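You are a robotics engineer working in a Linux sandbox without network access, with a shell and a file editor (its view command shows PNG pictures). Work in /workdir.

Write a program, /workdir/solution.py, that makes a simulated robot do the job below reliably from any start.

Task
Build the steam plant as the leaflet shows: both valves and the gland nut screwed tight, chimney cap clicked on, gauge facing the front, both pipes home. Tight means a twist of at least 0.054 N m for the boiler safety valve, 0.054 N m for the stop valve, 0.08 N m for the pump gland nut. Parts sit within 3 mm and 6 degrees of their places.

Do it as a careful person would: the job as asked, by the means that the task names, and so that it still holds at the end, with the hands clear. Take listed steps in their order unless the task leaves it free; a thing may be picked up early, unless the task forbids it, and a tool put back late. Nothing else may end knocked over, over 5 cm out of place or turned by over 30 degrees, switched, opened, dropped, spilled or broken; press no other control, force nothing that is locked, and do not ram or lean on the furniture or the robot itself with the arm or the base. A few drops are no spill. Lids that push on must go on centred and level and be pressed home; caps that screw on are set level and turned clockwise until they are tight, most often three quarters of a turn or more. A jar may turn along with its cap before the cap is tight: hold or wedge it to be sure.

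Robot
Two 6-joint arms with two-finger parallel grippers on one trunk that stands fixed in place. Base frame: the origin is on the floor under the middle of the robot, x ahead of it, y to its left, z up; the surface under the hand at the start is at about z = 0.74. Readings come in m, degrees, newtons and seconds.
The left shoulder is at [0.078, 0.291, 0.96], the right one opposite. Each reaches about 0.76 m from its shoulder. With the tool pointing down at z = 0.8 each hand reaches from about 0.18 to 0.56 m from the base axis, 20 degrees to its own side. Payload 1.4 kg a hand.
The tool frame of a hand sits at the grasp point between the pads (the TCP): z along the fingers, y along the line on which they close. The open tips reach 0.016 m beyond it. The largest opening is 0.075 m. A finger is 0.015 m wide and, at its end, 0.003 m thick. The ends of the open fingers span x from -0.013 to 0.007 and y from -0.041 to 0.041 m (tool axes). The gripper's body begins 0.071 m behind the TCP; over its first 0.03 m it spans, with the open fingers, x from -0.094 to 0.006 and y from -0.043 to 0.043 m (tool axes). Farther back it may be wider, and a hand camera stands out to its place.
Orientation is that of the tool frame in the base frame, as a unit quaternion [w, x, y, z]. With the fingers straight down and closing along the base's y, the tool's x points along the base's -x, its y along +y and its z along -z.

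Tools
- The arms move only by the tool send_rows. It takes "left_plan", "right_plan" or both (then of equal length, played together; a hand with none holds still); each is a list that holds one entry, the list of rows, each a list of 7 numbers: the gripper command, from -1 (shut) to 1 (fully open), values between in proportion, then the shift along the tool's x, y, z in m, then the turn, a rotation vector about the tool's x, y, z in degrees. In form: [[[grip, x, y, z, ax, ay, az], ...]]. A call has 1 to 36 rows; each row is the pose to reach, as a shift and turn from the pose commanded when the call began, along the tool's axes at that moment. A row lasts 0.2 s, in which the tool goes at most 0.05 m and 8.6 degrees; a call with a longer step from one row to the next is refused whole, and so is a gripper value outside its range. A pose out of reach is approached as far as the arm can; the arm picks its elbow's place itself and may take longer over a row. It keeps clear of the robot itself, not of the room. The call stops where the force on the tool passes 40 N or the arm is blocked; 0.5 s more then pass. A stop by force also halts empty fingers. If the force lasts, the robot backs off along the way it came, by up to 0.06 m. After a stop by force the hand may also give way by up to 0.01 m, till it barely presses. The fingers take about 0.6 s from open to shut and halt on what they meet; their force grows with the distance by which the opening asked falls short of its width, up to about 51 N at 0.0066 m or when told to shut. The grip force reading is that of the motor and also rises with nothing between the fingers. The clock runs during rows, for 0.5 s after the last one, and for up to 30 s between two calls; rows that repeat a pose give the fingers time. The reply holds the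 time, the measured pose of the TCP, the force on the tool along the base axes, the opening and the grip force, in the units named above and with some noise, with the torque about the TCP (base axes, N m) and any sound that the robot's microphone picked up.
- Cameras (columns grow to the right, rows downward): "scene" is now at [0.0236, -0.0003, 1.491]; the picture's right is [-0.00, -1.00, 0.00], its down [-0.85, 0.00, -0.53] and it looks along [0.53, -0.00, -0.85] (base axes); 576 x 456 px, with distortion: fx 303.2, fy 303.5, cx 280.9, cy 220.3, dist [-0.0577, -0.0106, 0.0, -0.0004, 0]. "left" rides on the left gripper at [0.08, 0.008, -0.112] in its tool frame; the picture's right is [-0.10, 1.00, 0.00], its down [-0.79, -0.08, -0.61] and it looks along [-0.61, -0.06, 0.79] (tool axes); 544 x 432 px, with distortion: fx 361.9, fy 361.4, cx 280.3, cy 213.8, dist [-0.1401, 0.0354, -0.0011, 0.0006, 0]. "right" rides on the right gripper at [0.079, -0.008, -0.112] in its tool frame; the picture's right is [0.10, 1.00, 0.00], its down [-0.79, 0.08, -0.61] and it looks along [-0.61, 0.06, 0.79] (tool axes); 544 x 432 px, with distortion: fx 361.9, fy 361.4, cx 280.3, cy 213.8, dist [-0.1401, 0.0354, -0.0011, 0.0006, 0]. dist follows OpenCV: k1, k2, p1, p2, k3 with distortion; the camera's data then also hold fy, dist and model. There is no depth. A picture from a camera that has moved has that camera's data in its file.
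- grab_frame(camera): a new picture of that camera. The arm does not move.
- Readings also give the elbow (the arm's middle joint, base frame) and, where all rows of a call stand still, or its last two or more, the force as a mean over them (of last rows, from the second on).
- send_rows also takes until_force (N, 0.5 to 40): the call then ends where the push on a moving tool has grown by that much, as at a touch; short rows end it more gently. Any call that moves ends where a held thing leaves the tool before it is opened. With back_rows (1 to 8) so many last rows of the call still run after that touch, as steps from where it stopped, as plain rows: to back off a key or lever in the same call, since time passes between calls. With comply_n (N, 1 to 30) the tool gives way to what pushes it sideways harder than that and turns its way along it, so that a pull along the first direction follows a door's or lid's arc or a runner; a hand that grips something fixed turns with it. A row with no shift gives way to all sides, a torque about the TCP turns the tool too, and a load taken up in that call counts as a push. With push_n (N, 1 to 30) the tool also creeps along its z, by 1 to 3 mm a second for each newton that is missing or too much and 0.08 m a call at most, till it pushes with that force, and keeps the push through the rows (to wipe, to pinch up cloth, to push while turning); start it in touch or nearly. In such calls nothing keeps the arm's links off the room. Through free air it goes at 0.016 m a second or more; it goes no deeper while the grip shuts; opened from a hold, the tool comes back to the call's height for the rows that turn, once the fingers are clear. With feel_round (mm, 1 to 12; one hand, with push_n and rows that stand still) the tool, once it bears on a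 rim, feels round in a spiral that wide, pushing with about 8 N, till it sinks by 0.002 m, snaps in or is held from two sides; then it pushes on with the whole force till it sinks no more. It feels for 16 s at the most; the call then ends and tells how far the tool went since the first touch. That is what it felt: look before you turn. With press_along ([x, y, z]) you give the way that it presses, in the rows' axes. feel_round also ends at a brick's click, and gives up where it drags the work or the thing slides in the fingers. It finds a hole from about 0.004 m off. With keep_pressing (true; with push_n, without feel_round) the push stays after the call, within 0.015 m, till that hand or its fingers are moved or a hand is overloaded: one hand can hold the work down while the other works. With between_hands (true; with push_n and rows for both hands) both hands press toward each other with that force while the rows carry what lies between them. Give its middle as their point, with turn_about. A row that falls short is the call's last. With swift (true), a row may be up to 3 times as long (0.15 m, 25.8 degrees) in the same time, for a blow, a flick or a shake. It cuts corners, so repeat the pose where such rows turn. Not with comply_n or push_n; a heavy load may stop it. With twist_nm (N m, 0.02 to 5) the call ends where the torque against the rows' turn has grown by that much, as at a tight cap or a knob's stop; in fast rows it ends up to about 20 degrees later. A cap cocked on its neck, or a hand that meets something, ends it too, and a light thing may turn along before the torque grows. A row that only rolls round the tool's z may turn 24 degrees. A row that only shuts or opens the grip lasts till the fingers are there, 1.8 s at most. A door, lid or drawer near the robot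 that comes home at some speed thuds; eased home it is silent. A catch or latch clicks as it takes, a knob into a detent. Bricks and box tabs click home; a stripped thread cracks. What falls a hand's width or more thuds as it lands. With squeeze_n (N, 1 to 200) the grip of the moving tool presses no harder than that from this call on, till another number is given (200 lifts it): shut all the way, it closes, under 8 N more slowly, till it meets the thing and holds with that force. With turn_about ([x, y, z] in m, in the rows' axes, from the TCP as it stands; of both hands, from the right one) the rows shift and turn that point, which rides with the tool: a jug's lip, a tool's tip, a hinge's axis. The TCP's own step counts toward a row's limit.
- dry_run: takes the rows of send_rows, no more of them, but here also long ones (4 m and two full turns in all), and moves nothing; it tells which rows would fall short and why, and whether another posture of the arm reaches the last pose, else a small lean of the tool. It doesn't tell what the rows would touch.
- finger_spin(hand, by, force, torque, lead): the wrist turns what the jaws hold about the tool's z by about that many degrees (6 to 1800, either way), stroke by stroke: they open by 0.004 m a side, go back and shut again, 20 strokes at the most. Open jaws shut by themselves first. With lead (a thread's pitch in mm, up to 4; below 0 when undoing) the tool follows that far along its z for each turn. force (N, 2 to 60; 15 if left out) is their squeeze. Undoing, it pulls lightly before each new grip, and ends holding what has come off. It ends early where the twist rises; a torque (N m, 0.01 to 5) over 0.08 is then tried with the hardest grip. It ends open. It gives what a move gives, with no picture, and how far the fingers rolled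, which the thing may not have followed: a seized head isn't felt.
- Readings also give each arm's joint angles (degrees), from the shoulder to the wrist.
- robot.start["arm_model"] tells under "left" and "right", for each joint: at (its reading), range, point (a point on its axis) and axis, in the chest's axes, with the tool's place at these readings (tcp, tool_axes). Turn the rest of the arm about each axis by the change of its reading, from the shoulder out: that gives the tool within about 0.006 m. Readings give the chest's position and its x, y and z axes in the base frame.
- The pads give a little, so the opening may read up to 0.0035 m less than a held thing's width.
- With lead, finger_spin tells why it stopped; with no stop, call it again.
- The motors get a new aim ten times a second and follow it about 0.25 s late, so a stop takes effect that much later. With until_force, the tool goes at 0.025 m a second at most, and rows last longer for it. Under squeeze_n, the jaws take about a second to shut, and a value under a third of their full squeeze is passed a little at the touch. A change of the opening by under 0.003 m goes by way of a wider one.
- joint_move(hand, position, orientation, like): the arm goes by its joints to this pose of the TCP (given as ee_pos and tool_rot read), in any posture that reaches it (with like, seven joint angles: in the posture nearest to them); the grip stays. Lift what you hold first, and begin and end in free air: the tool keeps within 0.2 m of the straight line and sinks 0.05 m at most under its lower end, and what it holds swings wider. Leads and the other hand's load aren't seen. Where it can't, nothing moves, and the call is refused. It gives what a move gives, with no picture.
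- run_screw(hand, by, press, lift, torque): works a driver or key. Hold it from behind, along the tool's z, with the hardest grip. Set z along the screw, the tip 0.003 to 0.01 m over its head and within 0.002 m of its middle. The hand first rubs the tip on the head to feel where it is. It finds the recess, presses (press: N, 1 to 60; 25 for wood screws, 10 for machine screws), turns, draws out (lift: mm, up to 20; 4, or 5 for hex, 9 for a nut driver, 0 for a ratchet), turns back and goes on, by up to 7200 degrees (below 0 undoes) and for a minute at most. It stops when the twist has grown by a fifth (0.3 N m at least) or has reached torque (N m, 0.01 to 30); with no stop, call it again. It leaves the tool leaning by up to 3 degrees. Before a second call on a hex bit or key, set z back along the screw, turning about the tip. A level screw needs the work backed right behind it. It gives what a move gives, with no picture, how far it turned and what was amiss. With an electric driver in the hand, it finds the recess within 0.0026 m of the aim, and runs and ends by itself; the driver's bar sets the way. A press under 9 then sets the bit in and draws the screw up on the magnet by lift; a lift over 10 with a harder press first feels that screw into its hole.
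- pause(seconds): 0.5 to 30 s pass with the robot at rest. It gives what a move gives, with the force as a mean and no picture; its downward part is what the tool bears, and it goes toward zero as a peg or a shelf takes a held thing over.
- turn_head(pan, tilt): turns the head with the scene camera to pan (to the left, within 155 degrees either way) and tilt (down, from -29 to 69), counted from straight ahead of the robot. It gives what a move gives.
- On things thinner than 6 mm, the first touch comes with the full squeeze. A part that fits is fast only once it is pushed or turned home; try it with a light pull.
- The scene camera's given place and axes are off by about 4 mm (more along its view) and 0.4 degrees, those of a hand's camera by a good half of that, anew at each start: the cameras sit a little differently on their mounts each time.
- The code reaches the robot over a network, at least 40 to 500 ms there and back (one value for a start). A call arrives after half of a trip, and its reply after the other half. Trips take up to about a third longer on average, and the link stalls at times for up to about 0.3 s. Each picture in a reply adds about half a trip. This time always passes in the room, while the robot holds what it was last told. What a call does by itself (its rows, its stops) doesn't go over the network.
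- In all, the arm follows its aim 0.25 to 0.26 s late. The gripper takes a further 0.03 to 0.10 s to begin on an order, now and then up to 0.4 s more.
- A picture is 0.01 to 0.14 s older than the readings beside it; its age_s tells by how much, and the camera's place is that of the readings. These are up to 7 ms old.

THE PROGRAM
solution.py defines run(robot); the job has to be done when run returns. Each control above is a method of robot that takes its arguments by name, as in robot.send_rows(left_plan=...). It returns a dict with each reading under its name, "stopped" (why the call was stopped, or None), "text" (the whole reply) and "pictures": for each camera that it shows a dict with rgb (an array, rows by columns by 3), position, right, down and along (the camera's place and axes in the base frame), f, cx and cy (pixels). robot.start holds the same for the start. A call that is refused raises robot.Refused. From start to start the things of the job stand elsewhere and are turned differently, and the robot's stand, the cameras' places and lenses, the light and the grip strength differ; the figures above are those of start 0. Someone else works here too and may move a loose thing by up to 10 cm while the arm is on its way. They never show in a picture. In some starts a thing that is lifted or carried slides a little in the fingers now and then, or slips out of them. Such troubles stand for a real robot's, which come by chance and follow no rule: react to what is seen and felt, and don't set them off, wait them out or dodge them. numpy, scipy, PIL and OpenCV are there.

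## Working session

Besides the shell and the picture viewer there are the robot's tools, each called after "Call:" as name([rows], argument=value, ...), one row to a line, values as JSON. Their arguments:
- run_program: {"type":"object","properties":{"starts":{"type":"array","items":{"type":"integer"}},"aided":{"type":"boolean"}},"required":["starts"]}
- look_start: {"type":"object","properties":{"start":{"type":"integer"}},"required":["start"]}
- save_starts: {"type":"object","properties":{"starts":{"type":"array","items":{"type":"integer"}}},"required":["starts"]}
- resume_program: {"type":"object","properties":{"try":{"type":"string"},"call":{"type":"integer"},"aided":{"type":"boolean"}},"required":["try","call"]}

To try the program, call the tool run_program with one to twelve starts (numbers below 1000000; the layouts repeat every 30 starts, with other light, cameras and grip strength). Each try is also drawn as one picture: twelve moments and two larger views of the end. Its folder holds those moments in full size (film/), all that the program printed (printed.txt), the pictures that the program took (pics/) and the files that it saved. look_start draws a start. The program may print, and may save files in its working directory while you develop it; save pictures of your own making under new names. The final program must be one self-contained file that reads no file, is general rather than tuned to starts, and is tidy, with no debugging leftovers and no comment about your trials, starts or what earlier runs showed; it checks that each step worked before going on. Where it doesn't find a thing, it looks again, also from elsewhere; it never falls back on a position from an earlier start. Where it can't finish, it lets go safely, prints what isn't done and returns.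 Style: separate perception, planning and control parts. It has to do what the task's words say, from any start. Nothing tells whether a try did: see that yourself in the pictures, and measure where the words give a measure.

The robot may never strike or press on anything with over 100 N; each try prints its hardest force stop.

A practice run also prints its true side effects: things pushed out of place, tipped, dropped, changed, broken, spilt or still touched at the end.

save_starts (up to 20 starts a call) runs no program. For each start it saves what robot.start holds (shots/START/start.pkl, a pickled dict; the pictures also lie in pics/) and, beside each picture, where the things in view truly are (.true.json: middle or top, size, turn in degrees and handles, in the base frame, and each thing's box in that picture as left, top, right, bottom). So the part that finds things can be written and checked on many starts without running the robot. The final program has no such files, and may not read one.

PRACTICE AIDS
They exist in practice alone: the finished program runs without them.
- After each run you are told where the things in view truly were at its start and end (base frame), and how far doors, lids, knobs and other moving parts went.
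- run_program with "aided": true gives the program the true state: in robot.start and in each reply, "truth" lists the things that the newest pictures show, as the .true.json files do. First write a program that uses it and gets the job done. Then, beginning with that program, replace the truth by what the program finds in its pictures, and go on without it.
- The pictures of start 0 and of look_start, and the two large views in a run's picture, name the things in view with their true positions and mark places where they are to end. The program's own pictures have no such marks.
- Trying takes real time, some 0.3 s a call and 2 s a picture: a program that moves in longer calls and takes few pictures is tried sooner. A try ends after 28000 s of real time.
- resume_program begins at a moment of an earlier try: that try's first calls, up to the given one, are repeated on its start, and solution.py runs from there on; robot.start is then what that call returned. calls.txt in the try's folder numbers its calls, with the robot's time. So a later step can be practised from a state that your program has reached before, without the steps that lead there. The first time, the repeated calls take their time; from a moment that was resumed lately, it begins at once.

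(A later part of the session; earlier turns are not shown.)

```bash
cd /workdir; cat src/36_sight.py src/40_hand.py src/42_pilot.py
```

```text
# =============================================================================
# Planning: where to look from
# =============================================================================

LINK = Shape(20 * MM, 20 * MM).rod(WHITE, 42, -40, 300).done()
SIGHT = unit([0, -0.14, 1])
GAZES = np.array([tool_rotation(*np.array(angles) * DEG) for angles in itertools.product(
    range(-60, 61, 15), range(-20, 71, 10), range(-90, 91, 30))])
DISTANCES = (0.19, 0.22, 0.26, 0.31, 0.38, 0.46)


def gripper_bodies(tool, opening):
    bodies = [Body("palm", PALM, np.eye(4), tool)]
    for side in (1, -1):
        place = shift(y=side * opening / 2)
        bodies += [Body("finger", FINGERS[side], place, tool),
                   Body("slider", SLIDERS[side], place, tool)]
    return bodies


def arm_bodies(model, angles, opening):
    """The gripper, its camera and the long links."""
    tool, places, _ = model.chain(angles)
    links = [Body("link", LINK, pose(basis(b - a), a)) for a, b in zip(places[1:3], places[2:4])]
    return gripper_bodies(Frame(tool), opening) + links + [Body("camera", CAMERA, tool @ model.mount)]


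def viewpoints(model, target):
    """Motor angles and camera poses from which a hand's camera looks at a point."""
    rots = rotation(UP * heading(target - model.base[:3, 3])) @ GAZES
    tools = np.tile(np.eye(4), (len(DISTANCES), len(rots), 1, 1))
    tools[..., :3, :3] = rots
    tools[..., :3, 3] = [target - rots @ carry(model.mount, SIGHT * distance) for distance in DISTANCES]
    tools = tools.reshape(-1, 4, 4)
    return model.solve(tools), tools


def plan_view(space, hand, marks, hiding, other_model, other_path, eyes=(), slope=30 * DEG):
    """Motor angles for a hand to see the marks from, across the other eyes' sight, or None."""
    model, target = hand.model, marks.mean(0)
    angles, tools = viewpoints(model, target)
    sights = (tools @ model.mount)[:, :3, 3] - target
    cost = (0.5 * posture_cost(model, angles, tools) + 12 * np.linalg.norm(sights, axis=1)
            + ((np.arcsin(unit(sights)[:, 2]) - slope) / (25 * DEG)) ** 2
            + 0.3 * abs(angles - hand.angles).max(1))
    for eye in eyes:
        cost += 0.6 / (np.sin(angle_between(sights, eye - target)) ** 2 + 0.02)
    order = np.argsort(cost)[:min(np.isfinite(cost).sum(), 900)]
    for other_angles in other_path:
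        order = order[arm_gap(model, angles[order], other_model, other_angles) > ARM_GAP + 10 * MM]
    order = order[space.room(tools[order], gripper_cloud(model, WIDEST)) > 11 * MM]
    best, least = None, np.inf
    for i in order[:60]:
        if cost[i] < least:
            camera = Camera(hand.optics, tools[i] @ model.mount)
            seen = camera.sees(marks, hiding + gripper_bodies(Frame(tools[i]), WIDEST)).mean()
            if seen > 0.2 and cost[i] + 6 * (1 - seen) < least:
                best, least = angles[i], cost[i] + 6 * (1 - seen)
    return best

# =============================================================================
# Control: one arm
# =============================================================================

ROW_SHIFT, ROW_TURN, MOST_ROWS = 45 * MM, 8 * DEG, 36
STIFFNESS = np.array([80.0, 80, 80, 10, 10, 10])
FRICTION = np.array([0.17, 0.4, 0.28, 0.2, 0.22, 0.22]) * DEG
POSE_SCATTER = np.diag(np.r_[np.full(3, 0.6 * MM), np.full(3, 0.15 * DEG)] ** 2)


class Trouble(Exception):
    """A step did not go as planned."""


class Blocked(Trouble):
    """An arm did not get where it was sent."""


class Lost(Trouble):
    """A part is not where it was thought to be."""


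def straight(start, goal, step=5 * MM):
    """Poses along a straight line, without the first."""
    twist = twist_between(start, goal)
    count = int(max(np.linalg.norm(twist[:3]) / step, np.linalg.norm(twist[3:]) / (4 * DEG))) + 1
    return np.array([start @ twist_to_pose(twist * (i + 1) / count) for i in range(count)])


class Hand:
    """Moves one arm and keeps track of its aim, its true pose and its load."""

    def __init__(self, rig, side):
        self.rig, self.side = rig, side
        self.model = ArmModel(side, rig.robot.start)
        self.optics = rig.robot.start["pictures"][side]
        self.frame = Frame(np.eye(4))
        self.correction = np.eye(4)
        self.load, self.load_width = None, 0.0
        self.asked = WIDEST
        self.read(rig.robot.start)
        self.aim, self.lead, self.lead_samples = self.angles, np.zeros(6), 0

    def read(self, reply):
        self.angles = self.model.read_angles(reply)
        self.opening = reply[self.side + "_finger_gap"]
        self.force = np.array(reply.get(self.side + "_mean force",
                                        reply[self.side + "_contact_force"]))
        self.torque = np.array(reply[self.side + "_torque"])
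        self.frame.local = self.correction @ self.model.tool(self.angles)

    @property
    def pose(self):
        return self.frame.local

    def solve(self, poses):
        return self.model.solve(inverse(self.correction) @ poses)

    def anchor(self, view):
        """Takes the tool's pose from a picture that its camera has just taken."""
        self.frame.local = view.tool.world
        self.correction = self.pose @ inverse(self.model.tool(self.angles))

    def bodies(self):
        return arm_bodies(self.model, self.angles, self.opening)

    def cloud(self, opening=None):
        """Points on the gripper and its load, in the tool frame."""
        points = gripper_cloud(self.model, max(self.opening, opening or 0))
        if self.load:
            points = np.vstack([points, carry(self.load.local, thinned(self.load.shape.skin, 5 * MM))])
        return points

    def send(self, aims, opening=None, **options):
        """Plays motor angles as rows, with further rows between those that lie too far apart."""
        self.asked = self.asked if opening is None else float(np.clip(opening, 0, WIDEST))
        aims = np.vstack([self.aim, aims])
        counts = np.int32(self.row_shares(aims) / 1.05) + 1
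        aims = np.vstack([np.linspace(a, b, count + 1)[1:] for a, b, count in zip(aims, aims[1:], counts)])
        for first in range(0, len(aims), MOST_ROWS):
            batch = aims[first:first + MOST_ROWS]
            origin = forward(self.model.base, self.aim)[0]
            rows = [[2 * self.asked / WIDEST - 1,
                     *(twist_between(origin, tool) / [1, 1, 1, DEG, DEG, DEG]).tolist()]
                    for tool in forward(self.model.base, batch)[0]]
            reply = self.rig.call("send_rows", **{self.side + "_plan": [rows]}, **options)
            self.aim = self.angles if reply["stopped"] or "out of reach" in reply["text"] else batch[-1]
            if reply["stopped"] or abs(self.aim - batch[-1]).max() > 3 * DEG:
                raise Blocked(f"the {self.side} arm fell short: {reply['stopped'] or 'out of reach'}")

    def row_shares(self, path):
        """What share of the longest row each step of a path takes."""
        tools = forward(self.model.base, path)[0]
        shifts = np.linalg.norm(np.diff(tools[:, :3, 3], axis=0), axis=1)
        turns = np.arccos(np.clip(((tools[1:, :3, :3] * tools[:-1, :3, :3]).sum((1, 2)) - 1) / 2, -1, 1))
        return np.maximum(shifts / ROW_SHIFT, turns / ROW_TURN)

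    def paced(self, path, pace):
        """Rows along a path of motor angles, eased in and out, at a share of the top speed."""
        fine = fine_path(np.vstack([self.aim, path]), 2 * DEG)
        cost = np.r_[0, np.cumsum(self.row_shares(fine) + 1e-9)] / pace
        speeds = np.ones(int(cost[-1] + 2))
        speeds[[0, -1]] = 0.5
        marks = np.cumsum(speeds) * cost[-1] / speeds.sum()
        return np.transpose([np.interp(marks, cost, joint) for joint in fine.T])

    def follow(self, path, pace, opening=None):
        """Goes along motor angles through free air, aiming ahead by what load and friction hold back."""
        path = np.vstack([self.angles, path])
        drag = FRICTION * np.tanh((path[-1] - path[max(len(path) - 5, 0)]) / (0.3 * DEG))
        aims = np.clip(path[1:] + self.lead + drag, self.model.low - [0, 0, 8 * DEG, 0, 0, 0], self.model.high)
        self.send(self.paced(aims, pace), opening)
        self.lead_samples = min(self.lead_samples + 1, 4)
        self.lead = self.lead + (self.aim - self.angles - drag - self.lead) / self.lead_samples

    def travel(self, path, pace=1.0, opening=None):
        self.correction, self.lead_samples = np.eye(4), 0
        self.follow(path, pace, opening)

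    def move(self, goal, pace=0.4, opening=None):
        path = self.solve(straight(self.pose, goal))
        if self.model.leeway(path[-1]) < -DEG:
            raise Trouble(f"the {self.side} arm does not reach")
        self.follow(path, pace, opening)

    def settle(self, goal, within, point=(0, 0, 0), tries=4):
        """Nudges the aim till a point that rides with the tool is near its goal."""
        for _ in range(tries):
            if np.linalg.norm((carry(self.pose, point) - carry(goal, point)) * [1, 1, 0.7]) < within:
                break
            self.send([self.aim + np.clip(self.solve(goal) - self.angles, -DEG, DEG)] * 2)

    def bear(self, poses, forces, point):
        """Goes through poses, one a row, with a point of the tool bearing down."""
        self.send(self.solve(poses) + self.lead + np.outer(forces, self.yielding(-UP, point)))

    def relax(self):
        """Takes all force off the tool."""
        self.lead, self.lead_samples = np.zeros(6), 0
        self.send(self.paced([self.angles], 0.5))

    def grip(self, opening, squeeze=200):
        self.send([self.aim], opening, squeeze_n=squeeze)

    def holds(self, width):
        return -min(5 * MM, 0.7 * width) < self.opening - width < 2.5 * MM

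    def yielding(self, force, point=(0, 0, 0)):
        """By how much the aims must lead the joints for a point of the tool to exert a force."""
        tool, places, axes = forward(self.model.base, self.angles)
        return cross(axes, carry(tool, point) - places[:-1]) @ force / STIFFNESS

    def look(self):
        """A picture from the hand's camera, placed by the readings."""
        picture = self.rig.call("grab_frame", camera=self.side)["pictures"][self.side]
        return self.view_of(picture)

    def view_of(self, picture):
        place, jacobian, spread = self.model.expect(lambda error: self.model.camera(self.angles, error))
        view = View(picture, place).loosen(np.linalg.inv(spread + POSE_SCATTER))
        view.learn = lambda *outcome: self.model.learn(jacobian, *outcome)
        view.tool = Frame(inverse(self.model.camera_mount()), view)
        view.screens = gripper_bodies(view.tool, self.opening) + self.rig.other(self).bodies()
        return view

    def find_mount(self):
        """Measures how the camera sits on the gripper, from the outline of the open fingers."""
        tool = Frame(np.eye(4))
        mount, jacobian, before = self.model.expect(self.model.camera_mount)
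        view = View(self.optics, mount, tool).loosen(np.linalg.inv(before))
        bodies = gripper_bodies(tool, self.opening)
        pairs = [(view, body) for body in bodies if body.name == "finger"]
        _, (after,) = fit(pairs, [view], bodies, (8, 5, 3, 2, 1, 0.7))
        self.model.learn(jacobian, before, twist_between(mount, view.local), after)


class Rig:
    """The link to the robot."""

    def __init__(self, robot):
        self.robot = robot
        self.hands = [Hand(self, side) for side in ("left", "right")]
        self.clicks = 0

    def other(self, hand):
        return self.hands[hand is self.hands[0]]

    def call(self, name, **arguments):
        try:
            reply = getattr(self.robot, name)(**arguments)
        except self.robot.Refused as refusal:
            raise Trouble(f"{name} was refused: {refusal}") from refusal
        if "left_ee_pos" in reply:
            self.clicks += any(sound in reply["text"].partition("heard:")[2] for sound in ("snap", "click"))
            for hand in self.hands:
                hand.read(reply)
        return reply

    def overview(self, pan, tilt):
        """A picture from the head camera."""
        self.call("turn_head", pan=pan, tilt=tilt)
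        picture = self.call("grab_frame", camera="scene")["pictures"]["scene"]
        view = View(picture, camera_pose(picture)).loosen(information(5 * MM, 0.5 * DEG))
        view.screens = [body for hand in self.hands for body in hand.bodies()]
        return view

# =============================================================================
# Control: moving about and looking
# =============================================================================

# Poses of the left tool (x, y, z, heading, pitch); the right one mirrors them.
PARK = (0.22, 0.5, 1.02, 50, 10)
SURVEY = [(0.25, 0.36, 0.98, 15, -5), (0.24, 0.12, 0.97, -45, -5), (0.30, 0.20, 1.0, -20, 12),
          (0.44, 0.14, 0.98, -30, 22), (0.40, 0.17, 0.97, 50, 12), (0.46, 0.38, 1.0, 10, 22),
          (0.37, 0.50, 0.97, -65, 10)]
WORK_AREA = (0.2, -0.62), (0.86, 0.7)
SEARCH_ORDER = ("boiler", "firebox", "tank", "pump", "wide pipe", "narrow pipe", "lid", "chimney", "ram",
                "gauge", "burner", "strainer", "cap", "gland nut", "stop valve", "safety valve")
LEAST_SIGHT = 0.42
SEAT_SHIFT, SEAT_TURN = 2 * MM, 4 * DEG


def posture(hand, spot):
    x, y, z, yaw, pitch = spot
    sign = 1 if hand.side == "left" else -1
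    return hand.model.solve(pose(tool_rotation(sign * yaw * DEG, pitch * DEG), (x, sign * y, z)))


class Pilot:
    """Takes the arms from place to place, clear of the scene and of each other."""

    def __init__(self, rig, scene):
        self.rig, self.scene = rig, scene

    def space(self):
        return Space(self.scene, [hand.load for hand in self.rig.hands])

    def try_go(self, hand, goal, opening=None):
        other = self.rig.other(hand)
        if arm_gap(hand.model, goal, other.model, other.angles) < ARM_GAP / 2:
            return False
        path = plan_path(self.space(), hand.model, hand.angles, goal, hand.cloud(opening),
                         other.model, other.angles)
        if path is None:
            return False
        try:
            hand.travel(path, 0.7 if hand.load else 1.0, opening)
        except Blocked:
            return False
        return True

    def go(self, hand, goal, opening=None):
        other = self.rig.other(hand)
        if not (self.try_go(hand, goal, opening)
                or self.try_go(other, posture(other, PARK)) and self.try_go(hand, goal, opening)):
            raise Trouble(f"no clear path for the {hand.side} arm")

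    def post(self, hand, marks, hiding, other_path=(), eyes=(), slope=30 * DEG):
        """Brings a hand to where its camera shows the marks. Returns whether it got there."""
        other = self.rig.other(hand)
        goal = plan_view(self.space(), hand, marks, hiding, other.model, [other.angles, *other_path],
                         eyes, slope)
        return goal is not None and self.try_go(hand, goal, WIDEST)


class Watcher:
    """Takes the pictures that keep the scene true."""

    def __init__(self, pilot):
        self.pilot, self.rig, self.scene = pilot, pilot.rig, pilot.scene

    def look(self, hand):
        view = hand.look()
        if self.scene.register(view):
            hand.anchor(view)
        return view

    def survey(self):
        """Pictures of the whole table, from both hands and the head."""
        views = []
        for hand in self.rig.hands:
            for spot in SURVEY:
                if self.pilot.try_go(hand, posture(hand, spot), 0):
                    views.append(self.look(hand))
            self.pilot.go(hand, posture(hand, PARK))
        for pan in (20, -20):
            views.append(self.rig.overview(pan, 50))
            self.scene.register(views[-1])
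        return views

    def find_parts(self, names, views, area=WORK_AREA):
        for name in names:
            self.scene.parts.pop(name, None)
        finder = Finder(self.scene, views, *area)
        for body in self.scene.parts.values():
            finder.exclude(body)
        for name in sorted(names, key=SEARCH_ORDER.index):
            body = finder.find(KINDS[name])
            if body:
                self.scene.parts[name] = body
                finder.exclude(body)

    def refit(self, body, views):
        """Fits a part that stands on the plant to pictures, and rates it."""
        body.loosen_about(body.local[:3, 3], information(2.5 * MM, 4 * DEG))
        outlines, _ = fit([(view, body) for view in views], [body], self.scene.bodies())
        body.quality = edge_support(outlines.values())

    def sight(self, hand, body, earlier=()):
        """Refits a resting part in a new picture, which is returned."""
        view = self.look(hand)
        views = [view, *earlier]
        if self.scene.near_seat(body):
            self.refit(body, views)
        else:
            found = Judge(self.scene, views).follow(body)
            body.local, body.quality = found.local, found.quality
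        if body.quality < LEAST_SIGHT:
            raise Lost(f"the {body.name} is not where it was")
        return view

    def find_in_hand(self, body, views, slack):
        """Fits a held part to pictures; if it looks wrong, tries how it may have slid or swung."""
        expected, down = body.local, -views[0].tool.world[2, :3] * [1, 0, 1]
        info = information(slack * np.array([1.5, 0.8, 1.5]) * MM, slack * np.array([1.5, 3, 2]) * DEG)
        trials = []
        for drop, swing in itertools.product((0, 6 * MM, 12 * MM), np.array([0, 12, -12, 25, -25]) * DEG):
            body.local = shift(*(drop * down)) @ turn(Y_AXIS, swing, (0, 0, 8 * MM)) @ expected
            body.loosen_about(np.zeros(3), info)
            outlines, _ = fit([(view, body) for view in views], [body], self.scene.bodies(), (6, 4, 2, 1))
            trials.append((edge_support(outlines.values()) + 0.14 * (not trials), body.local, body.prior))
            if trials[0][0] > 0.72:
                break
        _, body.local, body.prior = max(trials, key=lambda trial: trial[0])

    def measure(self, hand, observer, base=None, slack=1.0):
        """Fits the hand's load, the hand and the part's base to pictures from the hands."""
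        body, views = hand.load, [self.look(eye) for eye in (hand, observer) if eye]
        body.parent = views[0].tool
        self.find_in_hand(body, views, slack)
        free = [body, *views]
        if base in self.scene.seated:
            free.append(base.loosen(information(0.5 * MM, 0.5 * DEG), KINDS[base.name].seat_pose))
        pairs = [(view, body) for view in views] + [p for view in views for p in self.scene.landmarks(view)]
        outlines, _ = fit(pairs, free, self.scene.bodies(), (1.5, 1, 0.7))
        hand.anchor(views[0])
        body.parent = hand.frame
        body.quality = edge_support(outlines[view, body] for view in views)
        return views

    def shows_seated(self, kind, views):
        """Whether pictures show a part on its seat. It is left at the pose that they show."""
        body = self.scene.parts[kind.name]
        self.refit(body, views)
        miss = twist_between(self.scene.seat_like(kind, body.world), body.world)
        return (body.quality > 0.35 and np.linalg.norm(miss[:3]) < SEAT_SHIFT
                and np.linalg.norm(miss[3:]) < SEAT_TURN)

    def look_around(self, spot):
        """Pictures of the table around a spot, from both hands and the head."""
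        around = np.arange(12) * np.pi / 6
        marks = np.c_[spot[:2] + 0.1 * np.c_[np.cos(around), np.sin(around)], np.full(12, BOARD_TOP + 0.02)]
        views = []
        for hand in sorted(self.rig.hands, key=lambda hand: -hand.model.base[1, 3] * spot[1])[::-1]:
            for slope in 75 * DEG, 45 * DEG:
                eyes = [view.world[:3, 3] for view in views]
                if self.pilot.post(hand, marks, self.scene.seated, eyes=eyes, slope=slope):
                    views.append(self.look(hand))
            self.pilot.go(hand, posture(hand, PARK))
        views.append(self.rig.overview(heading(spot) / DEG, 50))
        self.scene.register(views[-1])
        return views

    def find_again(self, name):
        """Looks for a part around where it last was, then all over the table."""
        body = self.scene.parts.get(name)
        if body:
            spot = body.middle
            views = self.look_around(spot)
            self.find_parts([name], views, (spot[:2] - 0.16, spot[:2] + 0.16))
        if name not in self.scene.parts:
            self.find_parts([name], self.survey())
        if name not in self.scene.parts:
            raise Lost(f"the {name} is nowhere to be seen")
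```

```bash
cd /workdir; cat src/44_skills.py src/50_job.py dev/harness.py dev/lg.sh dev/ed.py dev/routes.py
```

```text
# =============================================================================
# Control: picking, placing and fastening
# =============================================================================

STIR_ROWS, STIR_RADIUS, STIR_SWING, STIR_FORCE = 20, 1.5 * MM, 3.5 * DEG, 2.5
STROKE_TURNS = np.arange(96, -97, -8) * DEG
SCREW_GAP = 0.8 * MM
SCREW_SQUEEZE, THREAD_PITCH, OVERTURN = 14, 1 * MM, 200 * DEG


def stand_off(space, hand, grasp, cloud):
    """The pose from which a grasp is best approached, and to which the hand draws back."""
    near = grasp @ shift(z=-BACK_OFF)
    options = [shift(z=up) @ grasp @ shift(z=-back)
               for up, back in ((0, 0.09), (0.03, 0.06), (0.06, BACK_OFF), (0, 0.06), (0, 0.04))]
    return max(options, key=lambda option: min(space.room(straight(near, option), cloud).min(), 0.01)
               - (hand.model.leeway(hand.model.solve(option)) < DEG))


def stirred(poses, point, radius, swing):
    """The poses with a circling and a swinging about the upright through a point laid over them."""
    rows = np.arange(len(poses))
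    fade = np.minimum(rows[::-1] / 3, 1)
    circle = radius * fade * np.exp(2j * np.pi * rows / 9)
    yaws = swing * fade * np.sin(np.pi * rows / 2)
    return np.array([shift(step.real, step.imag) @ turn(UP, yaw, carry(tool, point)) @ tool
                     for step, yaw, tool in zip(circle, yaws, poses)])


class Transfer:
    """Carries out one leg of a part's route."""

    def __init__(self, watcher, kind, leg):
        self.watcher, self.pilot, self.scene = watcher, watcher.pilot, watcher.scene
        self.kind, self.leg, self.hand, self.station = kind, leg, leg.hand, leg.station
        self.body = self.scene.parts[kind.name]
        self.entry = self.station.entry
        self.rim = kind.rim if self.station.final else self.entry
        self.thread = kind.thread * MM * self.station.final
        self.observer = None
        self.attempted = self.body.world @ leg.pick

    def run(self):
        if not self.hand.load:
            self.pick()
        self.attempted = self.station.place @ self.leg.put
        self.bring()
        if self.entry:
            self.insert()
        else:
            self.press(1.0)
        if self.thread:
            self.screw()
        self.release()
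        if self.station.final:
            self.confirm()

    # Where things are

    def respin(self, place, like):
        return spun_like(place, like) if self.kind.symmetry == ROUND else place

    @property
    def target(self):
        place = self.station.place
        return self.scene.seat_like(self.kind, place) if self.station.final else place

    def goal(self, height=0.0):
        """The tool's pose that holds the part at a height over its station."""
        return shift(z=height) @ self.target @ inverse(self.body.local)

    def swung(self, angle, height):
        """The tool's pose in the planned grasp, swung about the part's axis."""
        return shift(z=height) @ self.target @ turn(UP, angle) @ self.leg.put

    @property
    def foot(self):
        return self.body.local[:3, 3]

    @property
    def offset(self):
        """Where the part's foot is, counted from its station."""
        return (self.body.world - self.target)[:3, 3]

    def check_hold(self):
        if not self.hand.holds(self.leg.width):
            raise Lost(f"the {self.body.name} has left the jaws")

    def measure(self, slack=1.0):
        self.check_hold()
        base = self.scene.base_of(self.kind) if self.station.final else None
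        self.watcher.measure(self.hand, self.observer, base, slack if self.observer else slack / 2)
        self.body.local = self.respin(self.body.local, inverse(self.leg.put))
        if self.body.quality < 0.35:
            raise Trouble(f"the {self.body.name} is not seen in the hand")

    # The steps

    def pick(self):
        hand, body, space = self.hand, self.body, self.pilot.space()
        opening, planned = open_for(self.leg.width, self.leg.origin.play), body.local

        def grasp(back=0.0):
            return self.respin(body.local, planned) @ self.leg.pick @ shift(z=-back)

        self.pilot.go(hand, hand.model.solve(stand_off(space, hand, grasp(), hand.cloud(opening))), opening)
        first = self.watcher.sight(hand, body)
        hand.move(grasp(BACK_OFF), 0.7)
        self.watcher.sight(hand, body, [first])
        hand.move(grasp(BACK_OFF - 10 * MM))
        hand.settle(grasp(BACK_OFF - 10 * MM), 2.5 * MM)
        hand.move(grasp(7 * MM))
        hand.move(grasp())
        hand.settle(grasp(), 1.2 * MM)
        held = inverse(hand.pose) @ body.local
        hand.grip(0)
        if not hand.holds(self.leg.width):
            raise Lost(f"the jaws missed the {body.name}")
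        body.local, body.parent = self.respin(held, inverse(self.leg.put)), hand.frame
        hand.load, hand.load_width, hand.lead_samples = body, self.leg.width, 0
        hand.move(shift(z=self.leg.origin.lift) @ hand.pose)
        self.check_hold()

    def bring(self):
        """Carries the part to above its station, with the other hand watching."""
        hand, observer = self.hand, self.pilot.rig.other(self.hand)
        self.body.local = self.respin(self.body.local, inverse(self.leg.put))
        hover = self.goal(self.rim + HOVER)
        tools = [hover, self.goal(), self.goal() @ shift(z=-0.06)]
        if self.thread:
            tools += [self.swung(angle, 0) for angle in self.stroke_range()[::3]]
        path = hand.model.solve(np.array(tools))
        skin = thinned(self.kind.shape.skin, 8 * MM)
        marks = carry(shift(z=self.rim + 3 * MM) @ self.target, skin)
        hiding = self.scene.bodies([self.body]) + arm_bodies(hand.model, path[0], hand.opening)
        if self.pilot.post(observer, marks, hiding, path, [carry(hover, hand.model.mount[:3, 3])]):
            self.observer = observer
        else:
            self.pilot.go(observer, posture(observer, PARK))
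        self.check_hold()
        self.pilot.go(hand, path[0])
        self.check_hold()
        self.measure(slack=2)
        slid = twist_between(self.leg.put, inverse(self.body.local))
        if np.linalg.norm(slid[:3]) > 6 * MM or np.linalg.norm(slid[3:]) > 10 * DEG:
            self.attempted = None
            raise Trouble(f"the {self.body.name} has shifted in the jaws")

    def touch_down(self):
        hand, entry = self.hand, self.entry
        if self.offset[2] > self.rim + 9 * MM > entry + 9 * MM:
            hand.move(self.goal(self.rim + 3 * MM))
        hand.move(self.goal(entry + 7 * MM))
        hand.move(self.goal(entry + 3 * MM))
        hand.settle(self.goal(entry + 2.5 * MM), 1.5 * MM, self.foot, tries=2)
        hand.bear(np.array([self.goal(entry - 1.5 * MM)] * 3), np.ones(3), self.foot)

    def stir(self, centre):
        """Rubs the part about on the rim of its station, so that it may find its way in."""
        poses = [shift(*centre) @ self.goal(min(self.offset[2], self.entry))] * STIR_ROWS
        self.hand.bear(stirred(poses, self.foot, STIR_RADIUS, STIR_SWING),
                       np.minimum(np.arange(STIR_ROWS) / 8, 1) * STIR_FORCE, self.foot)

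    def press(self, force):
        """Slides the part down and presses it onto its station."""
        heights = np.linspace(self.offset[2], 0, int(abs(self.offset[2]) / (3 * MM)) + 3)
        poses = np.array([self.goal(height) for height in np.r_[heights, np.zeros(6)]])
        forces = np.r_[np.full(len(heights), min(force, STIR_FORCE)),
                       np.linspace(min(force, STIR_FORCE), force, 4), force, force]
        self.hand.bear(stirred(poses, self.foot, MM, 1.5 * DEG) if self.entry else poses, forces, self.foot)

    def insert(self):
        """Works the part down into its station, or as far as its thread."""
        force, clicks = self.kind.press if self.station.final else STIR_FORCE, self.pilot.rig.clicks

        def sunk():
            return self.offset[2] < self.entry - 2.5 * MM and np.hypot(*self.offset[:2]) < 2.5 * MM

        for attempt in range(9):
            if attempt == 0 or not sunk():
                if attempt % 3 == 0 or np.hypot(*self.offset[:2]) > 4.5 * MM:
                    self.touch_down()
                    centre = np.zeros(3)
                self.stir(centre)
            if sunk() and not self.thread:
                self.press(force)
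                if self.station.final and self.kind.clicks and self.pilot.rig.clicks == clicks:
                    self.press(2 * force)
            self.measure()
            if self.offset[2] < self.thread + 1.3 * MM and np.hypot(*self.offset[:2]) < 1.8 * MM:
                return
            centre = np.clip(centre - 0.7 * self.offset * [1, 1, 0], -4 * MM, 4 * MM)
        raise Trouble(f"the {self.body.name} does not go in")

    def stroke_range(self):
        """The turns about the part's axis, highest first, through which the hand can swing freely."""
        model, middle = self.hand.model, len(STROKE_TURNS) // 2
        tools = np.array([self.swung(angle, 0) for angle in STROKE_TURNS])
        room = self.pilot.space().room(tools, gripper_cloud(model, open_for(self.leg.width)))
        free = (model.leeway(model.solve(tools)) > 4 * DEG) & (room > 2 * MM)
        free |= (STROKE_TURNS <= 0) & (STROKE_TURNS > -self.station.stroke)
        runs = np.cumsum(~free)
        return STROKE_TURNS[free & (runs == runs[middle])]

    def regrip(self, turns, height):
        """Opens the jaws, swings them back through turns and shuts them on the part again."""
        hand = self.hand
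        hand.relax()
        hand.grip(open_for(self.leg.width))
        tools = np.array([self.swung(angle, height) for angle in turns])
        hand.follow(hand.solve(tools), 1.0)
        self.body.local = inverse(self.leg.put)
        hand.settle(tools[-1], 2 * MM, self.foot)
        hand.grip(0, SCREW_SQUEEZE)
        self.check_hold()

    def screw(self):
        """Turns the part down stroke by stroke and on, so that the jaws slip on it at a set torque."""
        hand, turns = self.hand, self.stroke_range()
        angle, left = 0.0, 2 * np.pi * self.thread / THREAD_PITCH
        force = 1.5
        hand.grip(0, SCREW_SQUEEZE)
        for _ in range(3):
            while left > -OVERTURN:
                if not force:
                    self.regrip(turns[turns >= angle][::-1], max(left, 0) * THREAD_PITCH / (2 * np.pi))
                    angle = turns[0]
                way = turns[(turns <= angle) & (turns > angle - left - OVERTURN - 30 * DEG)]
                heights = (left + way - angle).clip(0) * THREAD_PITCH / (2 * np.pi)
                hand.bear(np.array(list(map(self.swung, way, heights))), np.full(len(way), force), self.foot)
                left, angle, force = left + way[-1] - angle, way[-1], 0.0
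            self.measure(slack=2)
            if self.offset[2] < SCREW_GAP:
                return
            left = 2 * np.pi * min(self.offset[2], self.thread) / THREAD_PITCH
        raise Trouble(f"the {self.body.name} does not screw down")

    def release(self):
        hand, body = self.hand, self.body
        hand.relax()
        self.scene.detach(body)
        hand.load = None
        hand.grip(open_for(self.leg.width, self.station.play))
        grasp = hand.pose
        hand.move(grasp @ shift(z=-BACK_OFF))
        hand.move(stand_off(Space(self.scene, [body]), hand, grasp, hand.cloud()), 0.7)

    def confirm(self):
        views = [self.watcher.look(eye) for eye in (self.hand, self.observer) if eye]
        if not self.watcher.shows_seated(self.kind, views):
            raise (Trouble if self.body.quality > 0.35 else Lost)(f"the {self.body.name} is not on its seat")
        self.scene.attach(self.kind)

# =============================================================================
# The job
# =============================================================================

MOST_LEGS = 9


def first_look(rig):
    """Parks the arms out of the head's sight and finds the board."""
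    for hand in rig.hands:
        hand.find_mount()
        hand.travel([posture(hand, PARK)], opening=0)
    for pan, tilt in (0, 54), (10, 46), (-10, 62):
        scene = Scene.from_overview(rig.overview(pan, tilt))
        if scene:
            return scene
    raise Trouble("the bedplate was not found")


class Builder:
    """Fits the parts in the leaflet's order, and gets over what goes wrong on the way."""

    def __init__(self, rig):
        self.rig, self.scene = rig, first_look(rig)
        self.pilot = Pilot(rig, self.scene)
        self.watcher = Watcher(self.pilot)
        self.watcher.find_parts(list(KINDS), self.watcher.survey())

    def fit(self, kind):
        """Brings one part to its seat, in as many transfers as it takes."""
        barred, lost = [], kind.name not in self.scene.parts
        for _ in range(MOST_LEGS):
            transfer = None
            try:
                if lost:
                    self.watcher.find_again(kind.name)
                leg = Router(self.scene, self.rig.hands, kind, barred).first_leg(self.scene.parts[kind.name])
                if leg is None:
                    raise Lost(f"there is no way to take the {kind.name} to its seat")
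                lost, transfer = False, Transfer(self.watcher, kind, leg)
                transfer.run()
                if self.scene.is_seated(kind):
                    return
            except Trouble as trouble:
                print(f"{kind.name}: {trouble}")
                lost = isinstance(trouble, Lost)
                if transfer:
                    self.withdraw(transfer, lost)
                    if transfer.attempted is not None:
                        barred.append((transfer.hand, transfer.attempted))
        raise Trouble(f"the {kind.name} could not be fitted")

    def withdraw(self, transfer, lost):
        """Takes the hand out of a failed transfer: up with its load, or open and back without."""
        hand = transfer.hand
        if hand.load and not lost:
            rise = transfer.rim + HOVER - transfer.offset[2]
            if rise > 3 * MM and np.hypot(*transfer.offset[:2]) < 30 * MM:
                hand.move(shift(z=rise) @ hand.pose)
        elif np.linalg.norm(hand.pose[:3, 3] - transfer.body.middle) < transfer.kind.shape.radius + 20 * MM:
            transfer.release()

    def build(self):
        for kind in KINDS.values():
            self.fit(kind)
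        for hand in self.rig.hands:
            self.pilot.go(hand, posture(hand, PARK))


def run(robot):
    Builder(Rig(robot)).build()
"""dev harness: logging, checkpoints, annotated crops"""
import re,os,sys,time,pickle,glob,traceback
os.environ['OPENBLAS_NUM_THREADS']='1'
from viz import *
import S
TN={v.replace('_',' ').replace('nut','gland nut'):k for k,v in NAMES.items()}
class Dev:
    def __init__(s,robot,n=0):
        s._r=robot; s.start=robot.start; s.Refused=robot.Refused; s.n=n; s.truth={}; s.f=open('log.txt','w'); s.T=None; s.ims=[]; s.t0=time.time(); s.sim=0; s.wait=0; s.pics=0
        os.makedirs('m',exist_ok=True); s._up(robot.start); G['dev']=s
    def _up(s,r):
        for t in r.get('truth',[]): s.truth[t['name']]=t
    def log(s,*a): print(re.sub(' +',' ',' '.join(map(str,(f'[{s.n}]',*a,G.pop('looks',''))))).replace('[ ','[').replace(' ]',']'),file=s.f,flush=True)
    def __getattr__(s,name):
        if name.startswith('_'): raise AttributeError(name)
        def f(**k):
            t=time.time(); r=getattr(s._r,name)(**k); s.wait+=time.time()-t; s._up(r); s.n+=1; s.sim=r.get('t',s.sim); s.pics+=name=='grab_frame'
            if name!='grab_frame':
                extra=[l for l in r['text'].split('\n') if not l.startswith(('t:','left_','right_','chest','head pan','left joints','right joints'))]
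                if extra: s.log('TEXT',extra)
            return r
        return f
    def stats(s): return f'calls {s.n} pics {s.pics} sim {s.sim:.0f}s real {time.time()-s.t0:.0f}s waiting {s.wait:.0f}s cpu {time.process_time():.0f}s'
    def checkpoint(s,B,**k):
        r=B.rig.robot; B.rig.robot=None; pickle.dump((B,k),open(f'm/ck{s.n}.pkl','wb')); B.rig.robot=r
    def flush(s,tag):
        if s.ims: cv2.imwrite(f'm/{tag}.jpg',sheet(s.ims,min(6,len(s.ims)))); s.ims=[]
G={}
def resume(robot,folder,n):
    B,k=pickle.load(open(f'/workdir/runs/{folder}/m/ck{n}.pkl','rb')); B.rig.robot=Dev(robot,n); G.update(k); G['scene']=B.scene; return B
def log(*a): G['dev'].log(*a)
def crop_view(v,body,extra=(),label='',size=260):
    sc=G['scene']; outs=[Outline(v,b,sc.bodies(),spacing=3) for b in (body,*extra)]
    G['dev'].ims.append(draw(v,outs,body.middle,body.shape.radius*1.2+.012,size,label=f"{G['dev'].n} {label}"))
def wrap_method(cls,name,after=None,before=None):
    old=getattr(cls,name)
    def f(self,*a,**k):
        if before: before(self,*a,**k)
        try: r=old(self,*a,**k)
        except Trouble as e:
            log('TROUBLE in',name,e); raise
        if after: after(self,r,*a,**k)
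        return r
    setattr(cls,name,f)
def state(h):
    T=G.get('T'); o=f'{h.side[0]} gap {h.opening*1e3:.1f} F{h.force.round(0)} '
    if T is not None and T.hand is h:
        if h.load:
            g=T.target; w=h.load.world
            o+=f' off{((w-g)[:3,3]*1e3).round(1)} rot{(rotation_vector(w[:3,:3]@g[:3,:3].T)/DEG).round(1)}'
        else: o+=f' tcp-part{((h.pose-T.respin(T.body.world,h.pose@inverse(T.leg.pick))@T.leg.pick)[:3,3]*1e3).round(1)}'
    return o
wrap_method(Hand,'send',lambda h,r,aims,*a,**k: log(len(aims),state(h)))
def _t(T,r,*a,**k):
    G['T']=T; G['scene']=T.scene; z=(T.station.place@T.leg.put)[:3,2]; y=(T.body.world@T.leg.pick)[:3,2]
    log('=== LEG',T.kind.name,T.hand.side,'final' if T.station.final else T.station.place[:3,3],f'pick {np.arccos(-y[2])/DEG:.0f}@{heading(y)/DEG:.0f} put {np.arccos(-z[2])/DEG:.0f}@{heading(z)/DEG:.0f} width {T.leg.width*1e3:.0f}')
wrap_method(Transfer,'__init__',_t)
_look=Watcher.look
def look(self,hand):
    G['scene']=self.scene; p=hand.pose.copy(); v=_look(self,hand); G.setdefault('views',[]).append(v); del G['views'][:-4]
    G['looks']=G.get('looks','')+(f" {hand.side[0]}{((hand.pose-p)[:3,3]*1e3).round(1)}" if abs(hand.pose-p).max()>0 else ' UNREGISTERED'); return v
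Watcher.look=look
_sight=Watcher.sight
def sight(self,hand,body,*a,**k):
    p=body.middle
    try: return _sight(self,hand,body,*a,**k)
    finally: log('sight',body.name,f'q {body.quality:.2f} moved',((body.middle-p)*1e3).round(1)); crop_view(G['views'][-1],body,label=f'sight {body.quality:.2f}')
Watcher.sight=sight
_measure=Watcher.measure
def measure(self,hand,observer,base=None,*a,**k):
    b=hand.load; p=b.local.copy(); pb=base.world.copy() if base else None; vs=_measure(self,hand,observer,base,*a,**k); d=b.local@inverse(p)
    log('measure',b.name,f'q {b.quality:.2f} in hand',(d[:3,3]*1e3).round(1),(rotation_vector(d[:3,:3])/DEG).round(1),'base',(twist_between(pb,base.world)*np.repeat([1e3,1/DEG],3)).round(1) if base else '',[round(Outline(v,base,self.scene.bodies()).support(),2) for v in vs] if base else '',state(hand),truth(b.name))
    for v in vs: crop_view(v,b,[base] if base else [],f'{b.quality:.2f}')
    return vs
Watcher.measure=measure
def truth(name):
    t=G['dev'].truth.get(TN[name]); return t and f"TRUE {t['centre']} yaw {t['yaw']} tilt {t.get('tilt')} z {t['foot_top_z']}"
START=int(os.getcwd().split('start')[-1]) if '_start' in os.getcwd() else None
_seated=Watcher.shows_seated
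def shows_seated(self,kind,views):
    r=_seated(self,kind,views); b=self.scene.parts[kind.name]; base=self.scene.base_of(kind)
    log('CONFIRM',kind.name,r,f'q {b.quality:.2f} base q',[round(Outline(v,base,self.scene.bodies()).support(),2) for v in views],(twist_between(self.scene.seat_like(kind,b.world),b.world)*np.repeat([1e3,1/DEG],3)).round(1),truth(kind.name))
    for v in views: crop_view(v,b,[],f'confirm {b.quality:.2f}')
    return r
Watcher.shows_seated=shows_seated
_run=Transfer.run
def t_run(T):
    if G.get('B'): G['dev'].checkpoint(G['B'],T=T)
    try: _run(T)
    except Trouble as e: log('TROUBLE',e,truth(T.kind.name)); raise
    finally: G['dev'].flush(f"{G['dev'].n}_{T.kind.name.replace(' ','_')}"); log('END',G['dev'].stats())
Transfer.run=t_run
wrap_method(Transfer,'regrip',before=lambda T,*a: log('stroke end',T.hand.torque,'lag',(rotation_vector(forward(T.hand.model.base,T.hand.angles)[0][:3,:3]@forward(T.hand.model.base,T.hand.aim-T.hand.lead)[0][:3,:3].T)/DEG).round(1)))
wrap_method(Watcher,'find_again',lambda W,r,name: log('FOUND',name,W.scene.parts[name].middle*1e3,f'q {W.scene.parts[name].quality:.2f}',truth(name)))
def guarded(f):
    def run(robot):
        try: f(robot)
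        except Exception: log(traceback.format_exc()); print(traceback.format_exc()[-600:])
        G['dev'].flush('last'); print(G['dev'].stats())
    return run
#!/bin/bash
# lg.sh RUN [from to]: condensed log; with from/to also the moves
f=/workdir/runs/$1/log.txt
if [ -z "$2" ]; then grep "LEG\|TROUBLE\|CONFIRM\|FOUND\|TEXT\|Error\|NOTE" $f | sed -e 's/ [lr]\[[^]]*\]//g' | cut -c1-200
else awk -F'[][]' -v a=$2 -v b=$3 '$2>=a && $2<=b' $f | sed -e 's/ [lr]\[[^]]*\]//g' -e 's/base \[0. 0. 0. 0. 0. 0.\]//' | cut -c1-${4:-260}; fi
import re
def sub(f,a,b,n=1):
    f='/workdir/src/'+f if not f.startswith('/') else f
    s=open(f).read(); assert a in s,(f,a); open(f,'w').write(s.replace(a,b,n))
def method(f,name,new,cls=None):
    """replace (or, with an empty text, delete) a method or function"""
    f='/workdir/src/'+f; s=open(f).read(); k=s.index('class '+cls) if cls else 0
    m=re.compile(r'^( *)def %s\('%name,re.M).search(s,k); ind=len(m.group(1)); i=m.start()
    if s[:i].rstrip('\n').split('\n')[-1].strip().startswith('@'): i=s.rindex('\n',0,i-1)+1
    e=re.compile(r'\n\n+(?= {0,%d}\S)'%ind).search(s,m.end()); j=e.start() if e else len(s.rstrip('\n'))
    new=new.strip('\n')
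    s=s[:i]+new+s[j:] if new else s[:i].rstrip('\n')+s[j:]
    open(f,'w').write(s)
from det import *
from types import SimpleNamespace as NS
def desc(T): z=T[:3,2]; return f"{np.arccos(-z[2])/DEG:.0f}@{heading(z)/DEG:.0f}"
for s in sys.argv[1:]:
    sc,ms=pickle.load(open(f'/tmp/scene{s}.pkl','rb')); hands=[NS(model=m) for m in ms]; t0=time.time(); out=f'{s} bed {sc.bedplate.world[:2,3]}:'
    for k in KINDS.values():
        b=sc.parts[k.name]; R=Router(sc,hands,k); out+=f' | {k.name}'
        for _ in range(5):
            leg=R.first_leg(b)
            if leg is None: out+=' NONE'+str([np.isfinite(x.prices).sum(1).tolist() for x in R.last[2][:2]]); break
            out+=f" {R.last[0]:.0f}{'LR'[leg.hand is hands[1]]}"+(f"{desc(leg.station.place@leg.put)}" if leg.station.final else 'h' if leg.station.entry else 's'); b.local=leg.station.place
            if leg.station.final: break
        b.local=sc.seat_of(k)
    print(out,f'{time.time()-t0:.0f}s',flush=True)
```

```bash
cd /workdir; dev/lg.sh 022_start39; ls runs/022_start39 runs/022_start39/m
```

```text
[38] === LEG tank right final pick 0@-169 put 0@55 width 50 
[55] TROUBLE the tank has left the jaws TRUE [0.484, -0.002, 0.792] yaw -96.0 tilt 6 z [0.756, 0.829] 
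[71] FOUND tank [478.6 8.3 787.32] q 0.95 TRUE [0.482, 0.0, 0.788] yaw -98.0 tilt 0 z [0.757, 0.819] 
[71] === LEG tank right final pick 20@52 put 20@60 width 50 
[100] CONFIRM tank True q 0.76 base q [0.9, 0.94] [0.2 0.2 -0.2 -0.2 0.1 -0.] TRUE [0.47, -0.021, 0.788] yaw -90.0 tilt 0 z [0.757, 0.819]
[100] === LEG pump right final pick 30@-39 put 30@-0 width 53 
[128] CONFIRM pump True q 0.79 base q [0.94, 0.9] [-0.1 -0.2 -0. -0.1 0. -0.3] TRUE [0.47, 0.059, 0.793] yaw -90.0 tilt 0 z [0.757, 0.83]
[128] === LEG strainer right final pick 10@-4 put 10@45 width 18 
[187] TROUBLE the strainer does not go in TRUE [0.47, -0.029, 0.783] yaw 70.0 tilt 1 z [0.761, 0.805] 
[188] === LEG strainer right [0.34 -0.19 0.75] pick 8@57 put 6@27 width 18 
[197] === LEG strainer right final pick 10@25 put 10@-1 width 18 
[262] TROUBLE the strainer does not go in TRUE [0.47, -0.028, 0.783] yaw 14.0 tilt 2 z [0.761, 0.806] 
[263] === LEG strainer right [0.34 -0.19 0.75] pick 7@0 put 7@22 width 18 
[272] === LEG strainer right final pick 10@24 put 10@-31 width 18 
[331] TROUBLE the strainer does not go in TRUE [0.47, -0.028, 0.783] yaw -24.0 tilt 1 z [0.761, 0.805] 
[332] === LEG strainer right final pick 7@-35 put 6@-70 width 18 
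[379] TROUBLE the strainer does not go in TRUE [0.468, -0.024, 0.796] yaw -67.0 tilt 4 z [0.773, 0.818] 
[380] === LEG strainer right [0.39 0.03 0.75] pick 4@-102 put 4@32 width 18 
[389] === LEG strainer right final pick 10@47 put 10@75 width 18 
[425] CONFIRM strainer True q 0.73 base q [0.85] [-1.5 -0.1 1. 0.3 2.4 -0.] TRUE [0.47, -0.028, 0.783] yaw 82.0 tilt 0 z [0.761, 0.805]
[425] === LEG gland nut left final pick 10@-49 put 10@-15 width 23 
[499] CONFIRM gland nut True q 0.83 base q [0.75] [-0.3 -0.5 0.5 -0.2 0.9 0.] TRUE [0.47, 0.059, 0.831] yaw 162.0 tilt 0 z [0.823, 0.839]
[499] === LEG lid right final pick 15@3 put 0@-123 width 14 
[527] CONFIRM lid True q 0.77 base q [0.82, 0.78] [0.5 -0.3 0.6 -0.1 0.6 0.] TRUE [0.469, -0.028, 0.821] yaw -89.0 tilt 0 z [0.808, 0.835]
[527] === LEG ram right [0.36 -0.26 0.75] pick 2@37 put 5@120 width 22 
[546] === LEG ram left final pick 55@-60 put 30@-91 width 22 
[549] TEXT ['left hand out of reach, approached as far as the arm can: row 2 (row 2: the arm would meet the other arm; short by 0.004 m and 0.0 degrees)'] 
[549] TROUBLE in send the left arm fell short: out of reach 
[549] TROUBLE the left arm fell short: out of reach TRUE [0.346, -0.23, 0.758] yaw -149.0 tilt 85 z [0.74, 0.776] 
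[549] === LEG ram right final pick 44@-62 put 40@44 width 22 
[550] TEXT ['left hand out of reach, approached as far as the arm can: row 1 (row 1: the arm would meet the other arm; short by 0.011 m and 1.0 degrees)'] 
[550] TROUBLE in send the left arm fell short: out of reach 
[550] TROUBLE no clear path for the right arm TRUE [0.346, -0.23, 0.758] yaw -149.0 tilt 85 z [0.74, 0.776] 
[550] === LEG ram right final pick 14@-62 put 70@44 width 22 
[596] TROUBLE the ram does not go in TRUE [0.471, 0.06, 0.833] yaw 146.0 tilt 0 z [0.79, 0.876] 
[643] FOUND ram [254.19 -545.46 749.73] q 0.64 TRUE [0.471, 0.06, 0.83] yaw 155.0 tilt 0 z [0.787, 0.873] 
[643] === LEG ram right [0.32 -0.18 0.75] pick 10@174 put 5@-60 width 22 
[644] TROUBLE the ram has left the jaws TRUE [0.471, 0.06, 0.83] yaw 155.0 tilt 0 z [0.787, 0.873] 
[690] FOUND ram [253.54 -544.47 751.97] q 0.60 TRUE [0.471, 0.06, 0.83] yaw 155.0 tilt 0 z [0.787, 0.873] 
[690] === LEG ram right [0.34 -0.18 0.75] pick 14@172 put 5@-90 width 22 
[691] TROUBLE the ram has left the jaws TRUE [0.471, 0.06, 0.83] yaw 155.0 tilt 0 z [0.787, 0.873] 
[737] FOUND ram [255.2 -546.35 747.77] q 0.61 TRUE [0.471, 0.06, 0.83] yaw 155.0 tilt 0 z [0.787, 0.873] 
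[737] === LEG ram right [0.41 -0.17 0.75] pick 17@176 put 15@-90 width 22 
[738] TROUBLE the ram has left the jaws TRUE [0.471, 0.06, 0.83] yaw 155.0 tilt 0 z [0.787, 0.873] 
[784] FOUND ram [255.92 -545.53 749.27] q 0.65 TRUE [0.471, 0.06, 0.83] yaw 155.0 tilt 0 z [0.787, 0.873] 
[784] === LEG ram right [0.34 -0.11 0.75] pick 9@175 put 5@-90 width 22 
[785] TROUBLE the ram has left the jaws TRUE [0.471, 0.06, 0.83] yaw 155.0 tilt 0 z [0.787, 0.873] 
runs/022_start39:
calls.txt
film
film.png
log.txt
m
pics
printed.txt
solution.py

runs/022_start39/m:
100_tank.jpg
128_pump.jpg
187_strainer.jpg
197_strainer.jpg
262_strainer.jpg
272_strainer.jpg
331_strainer.jpg
379_strainer.jpg
389_strainer.jpg
425_strainer.jpg
499_gland_nut.jpg
527_lid.jpg
546_ram.jpg
549_ram.jpg
55_tank.jpg
596_ram.jpg
ck100.pkl
ck128.pkl
ck188.pkl
ck197.pkl
ck263.pkl
ck272.pkl
ck332.pkl
ck38.pkl
ck380.pkl
ck389.pkl
ck425.pkl
ck499.pkl
ck527.pkl
ck546.pkl
ck549.pkl
ck550.pkl
ck643.pkl
ck690.pkl
ck71.pkl
ck737.pkl
ck784.pkl
```

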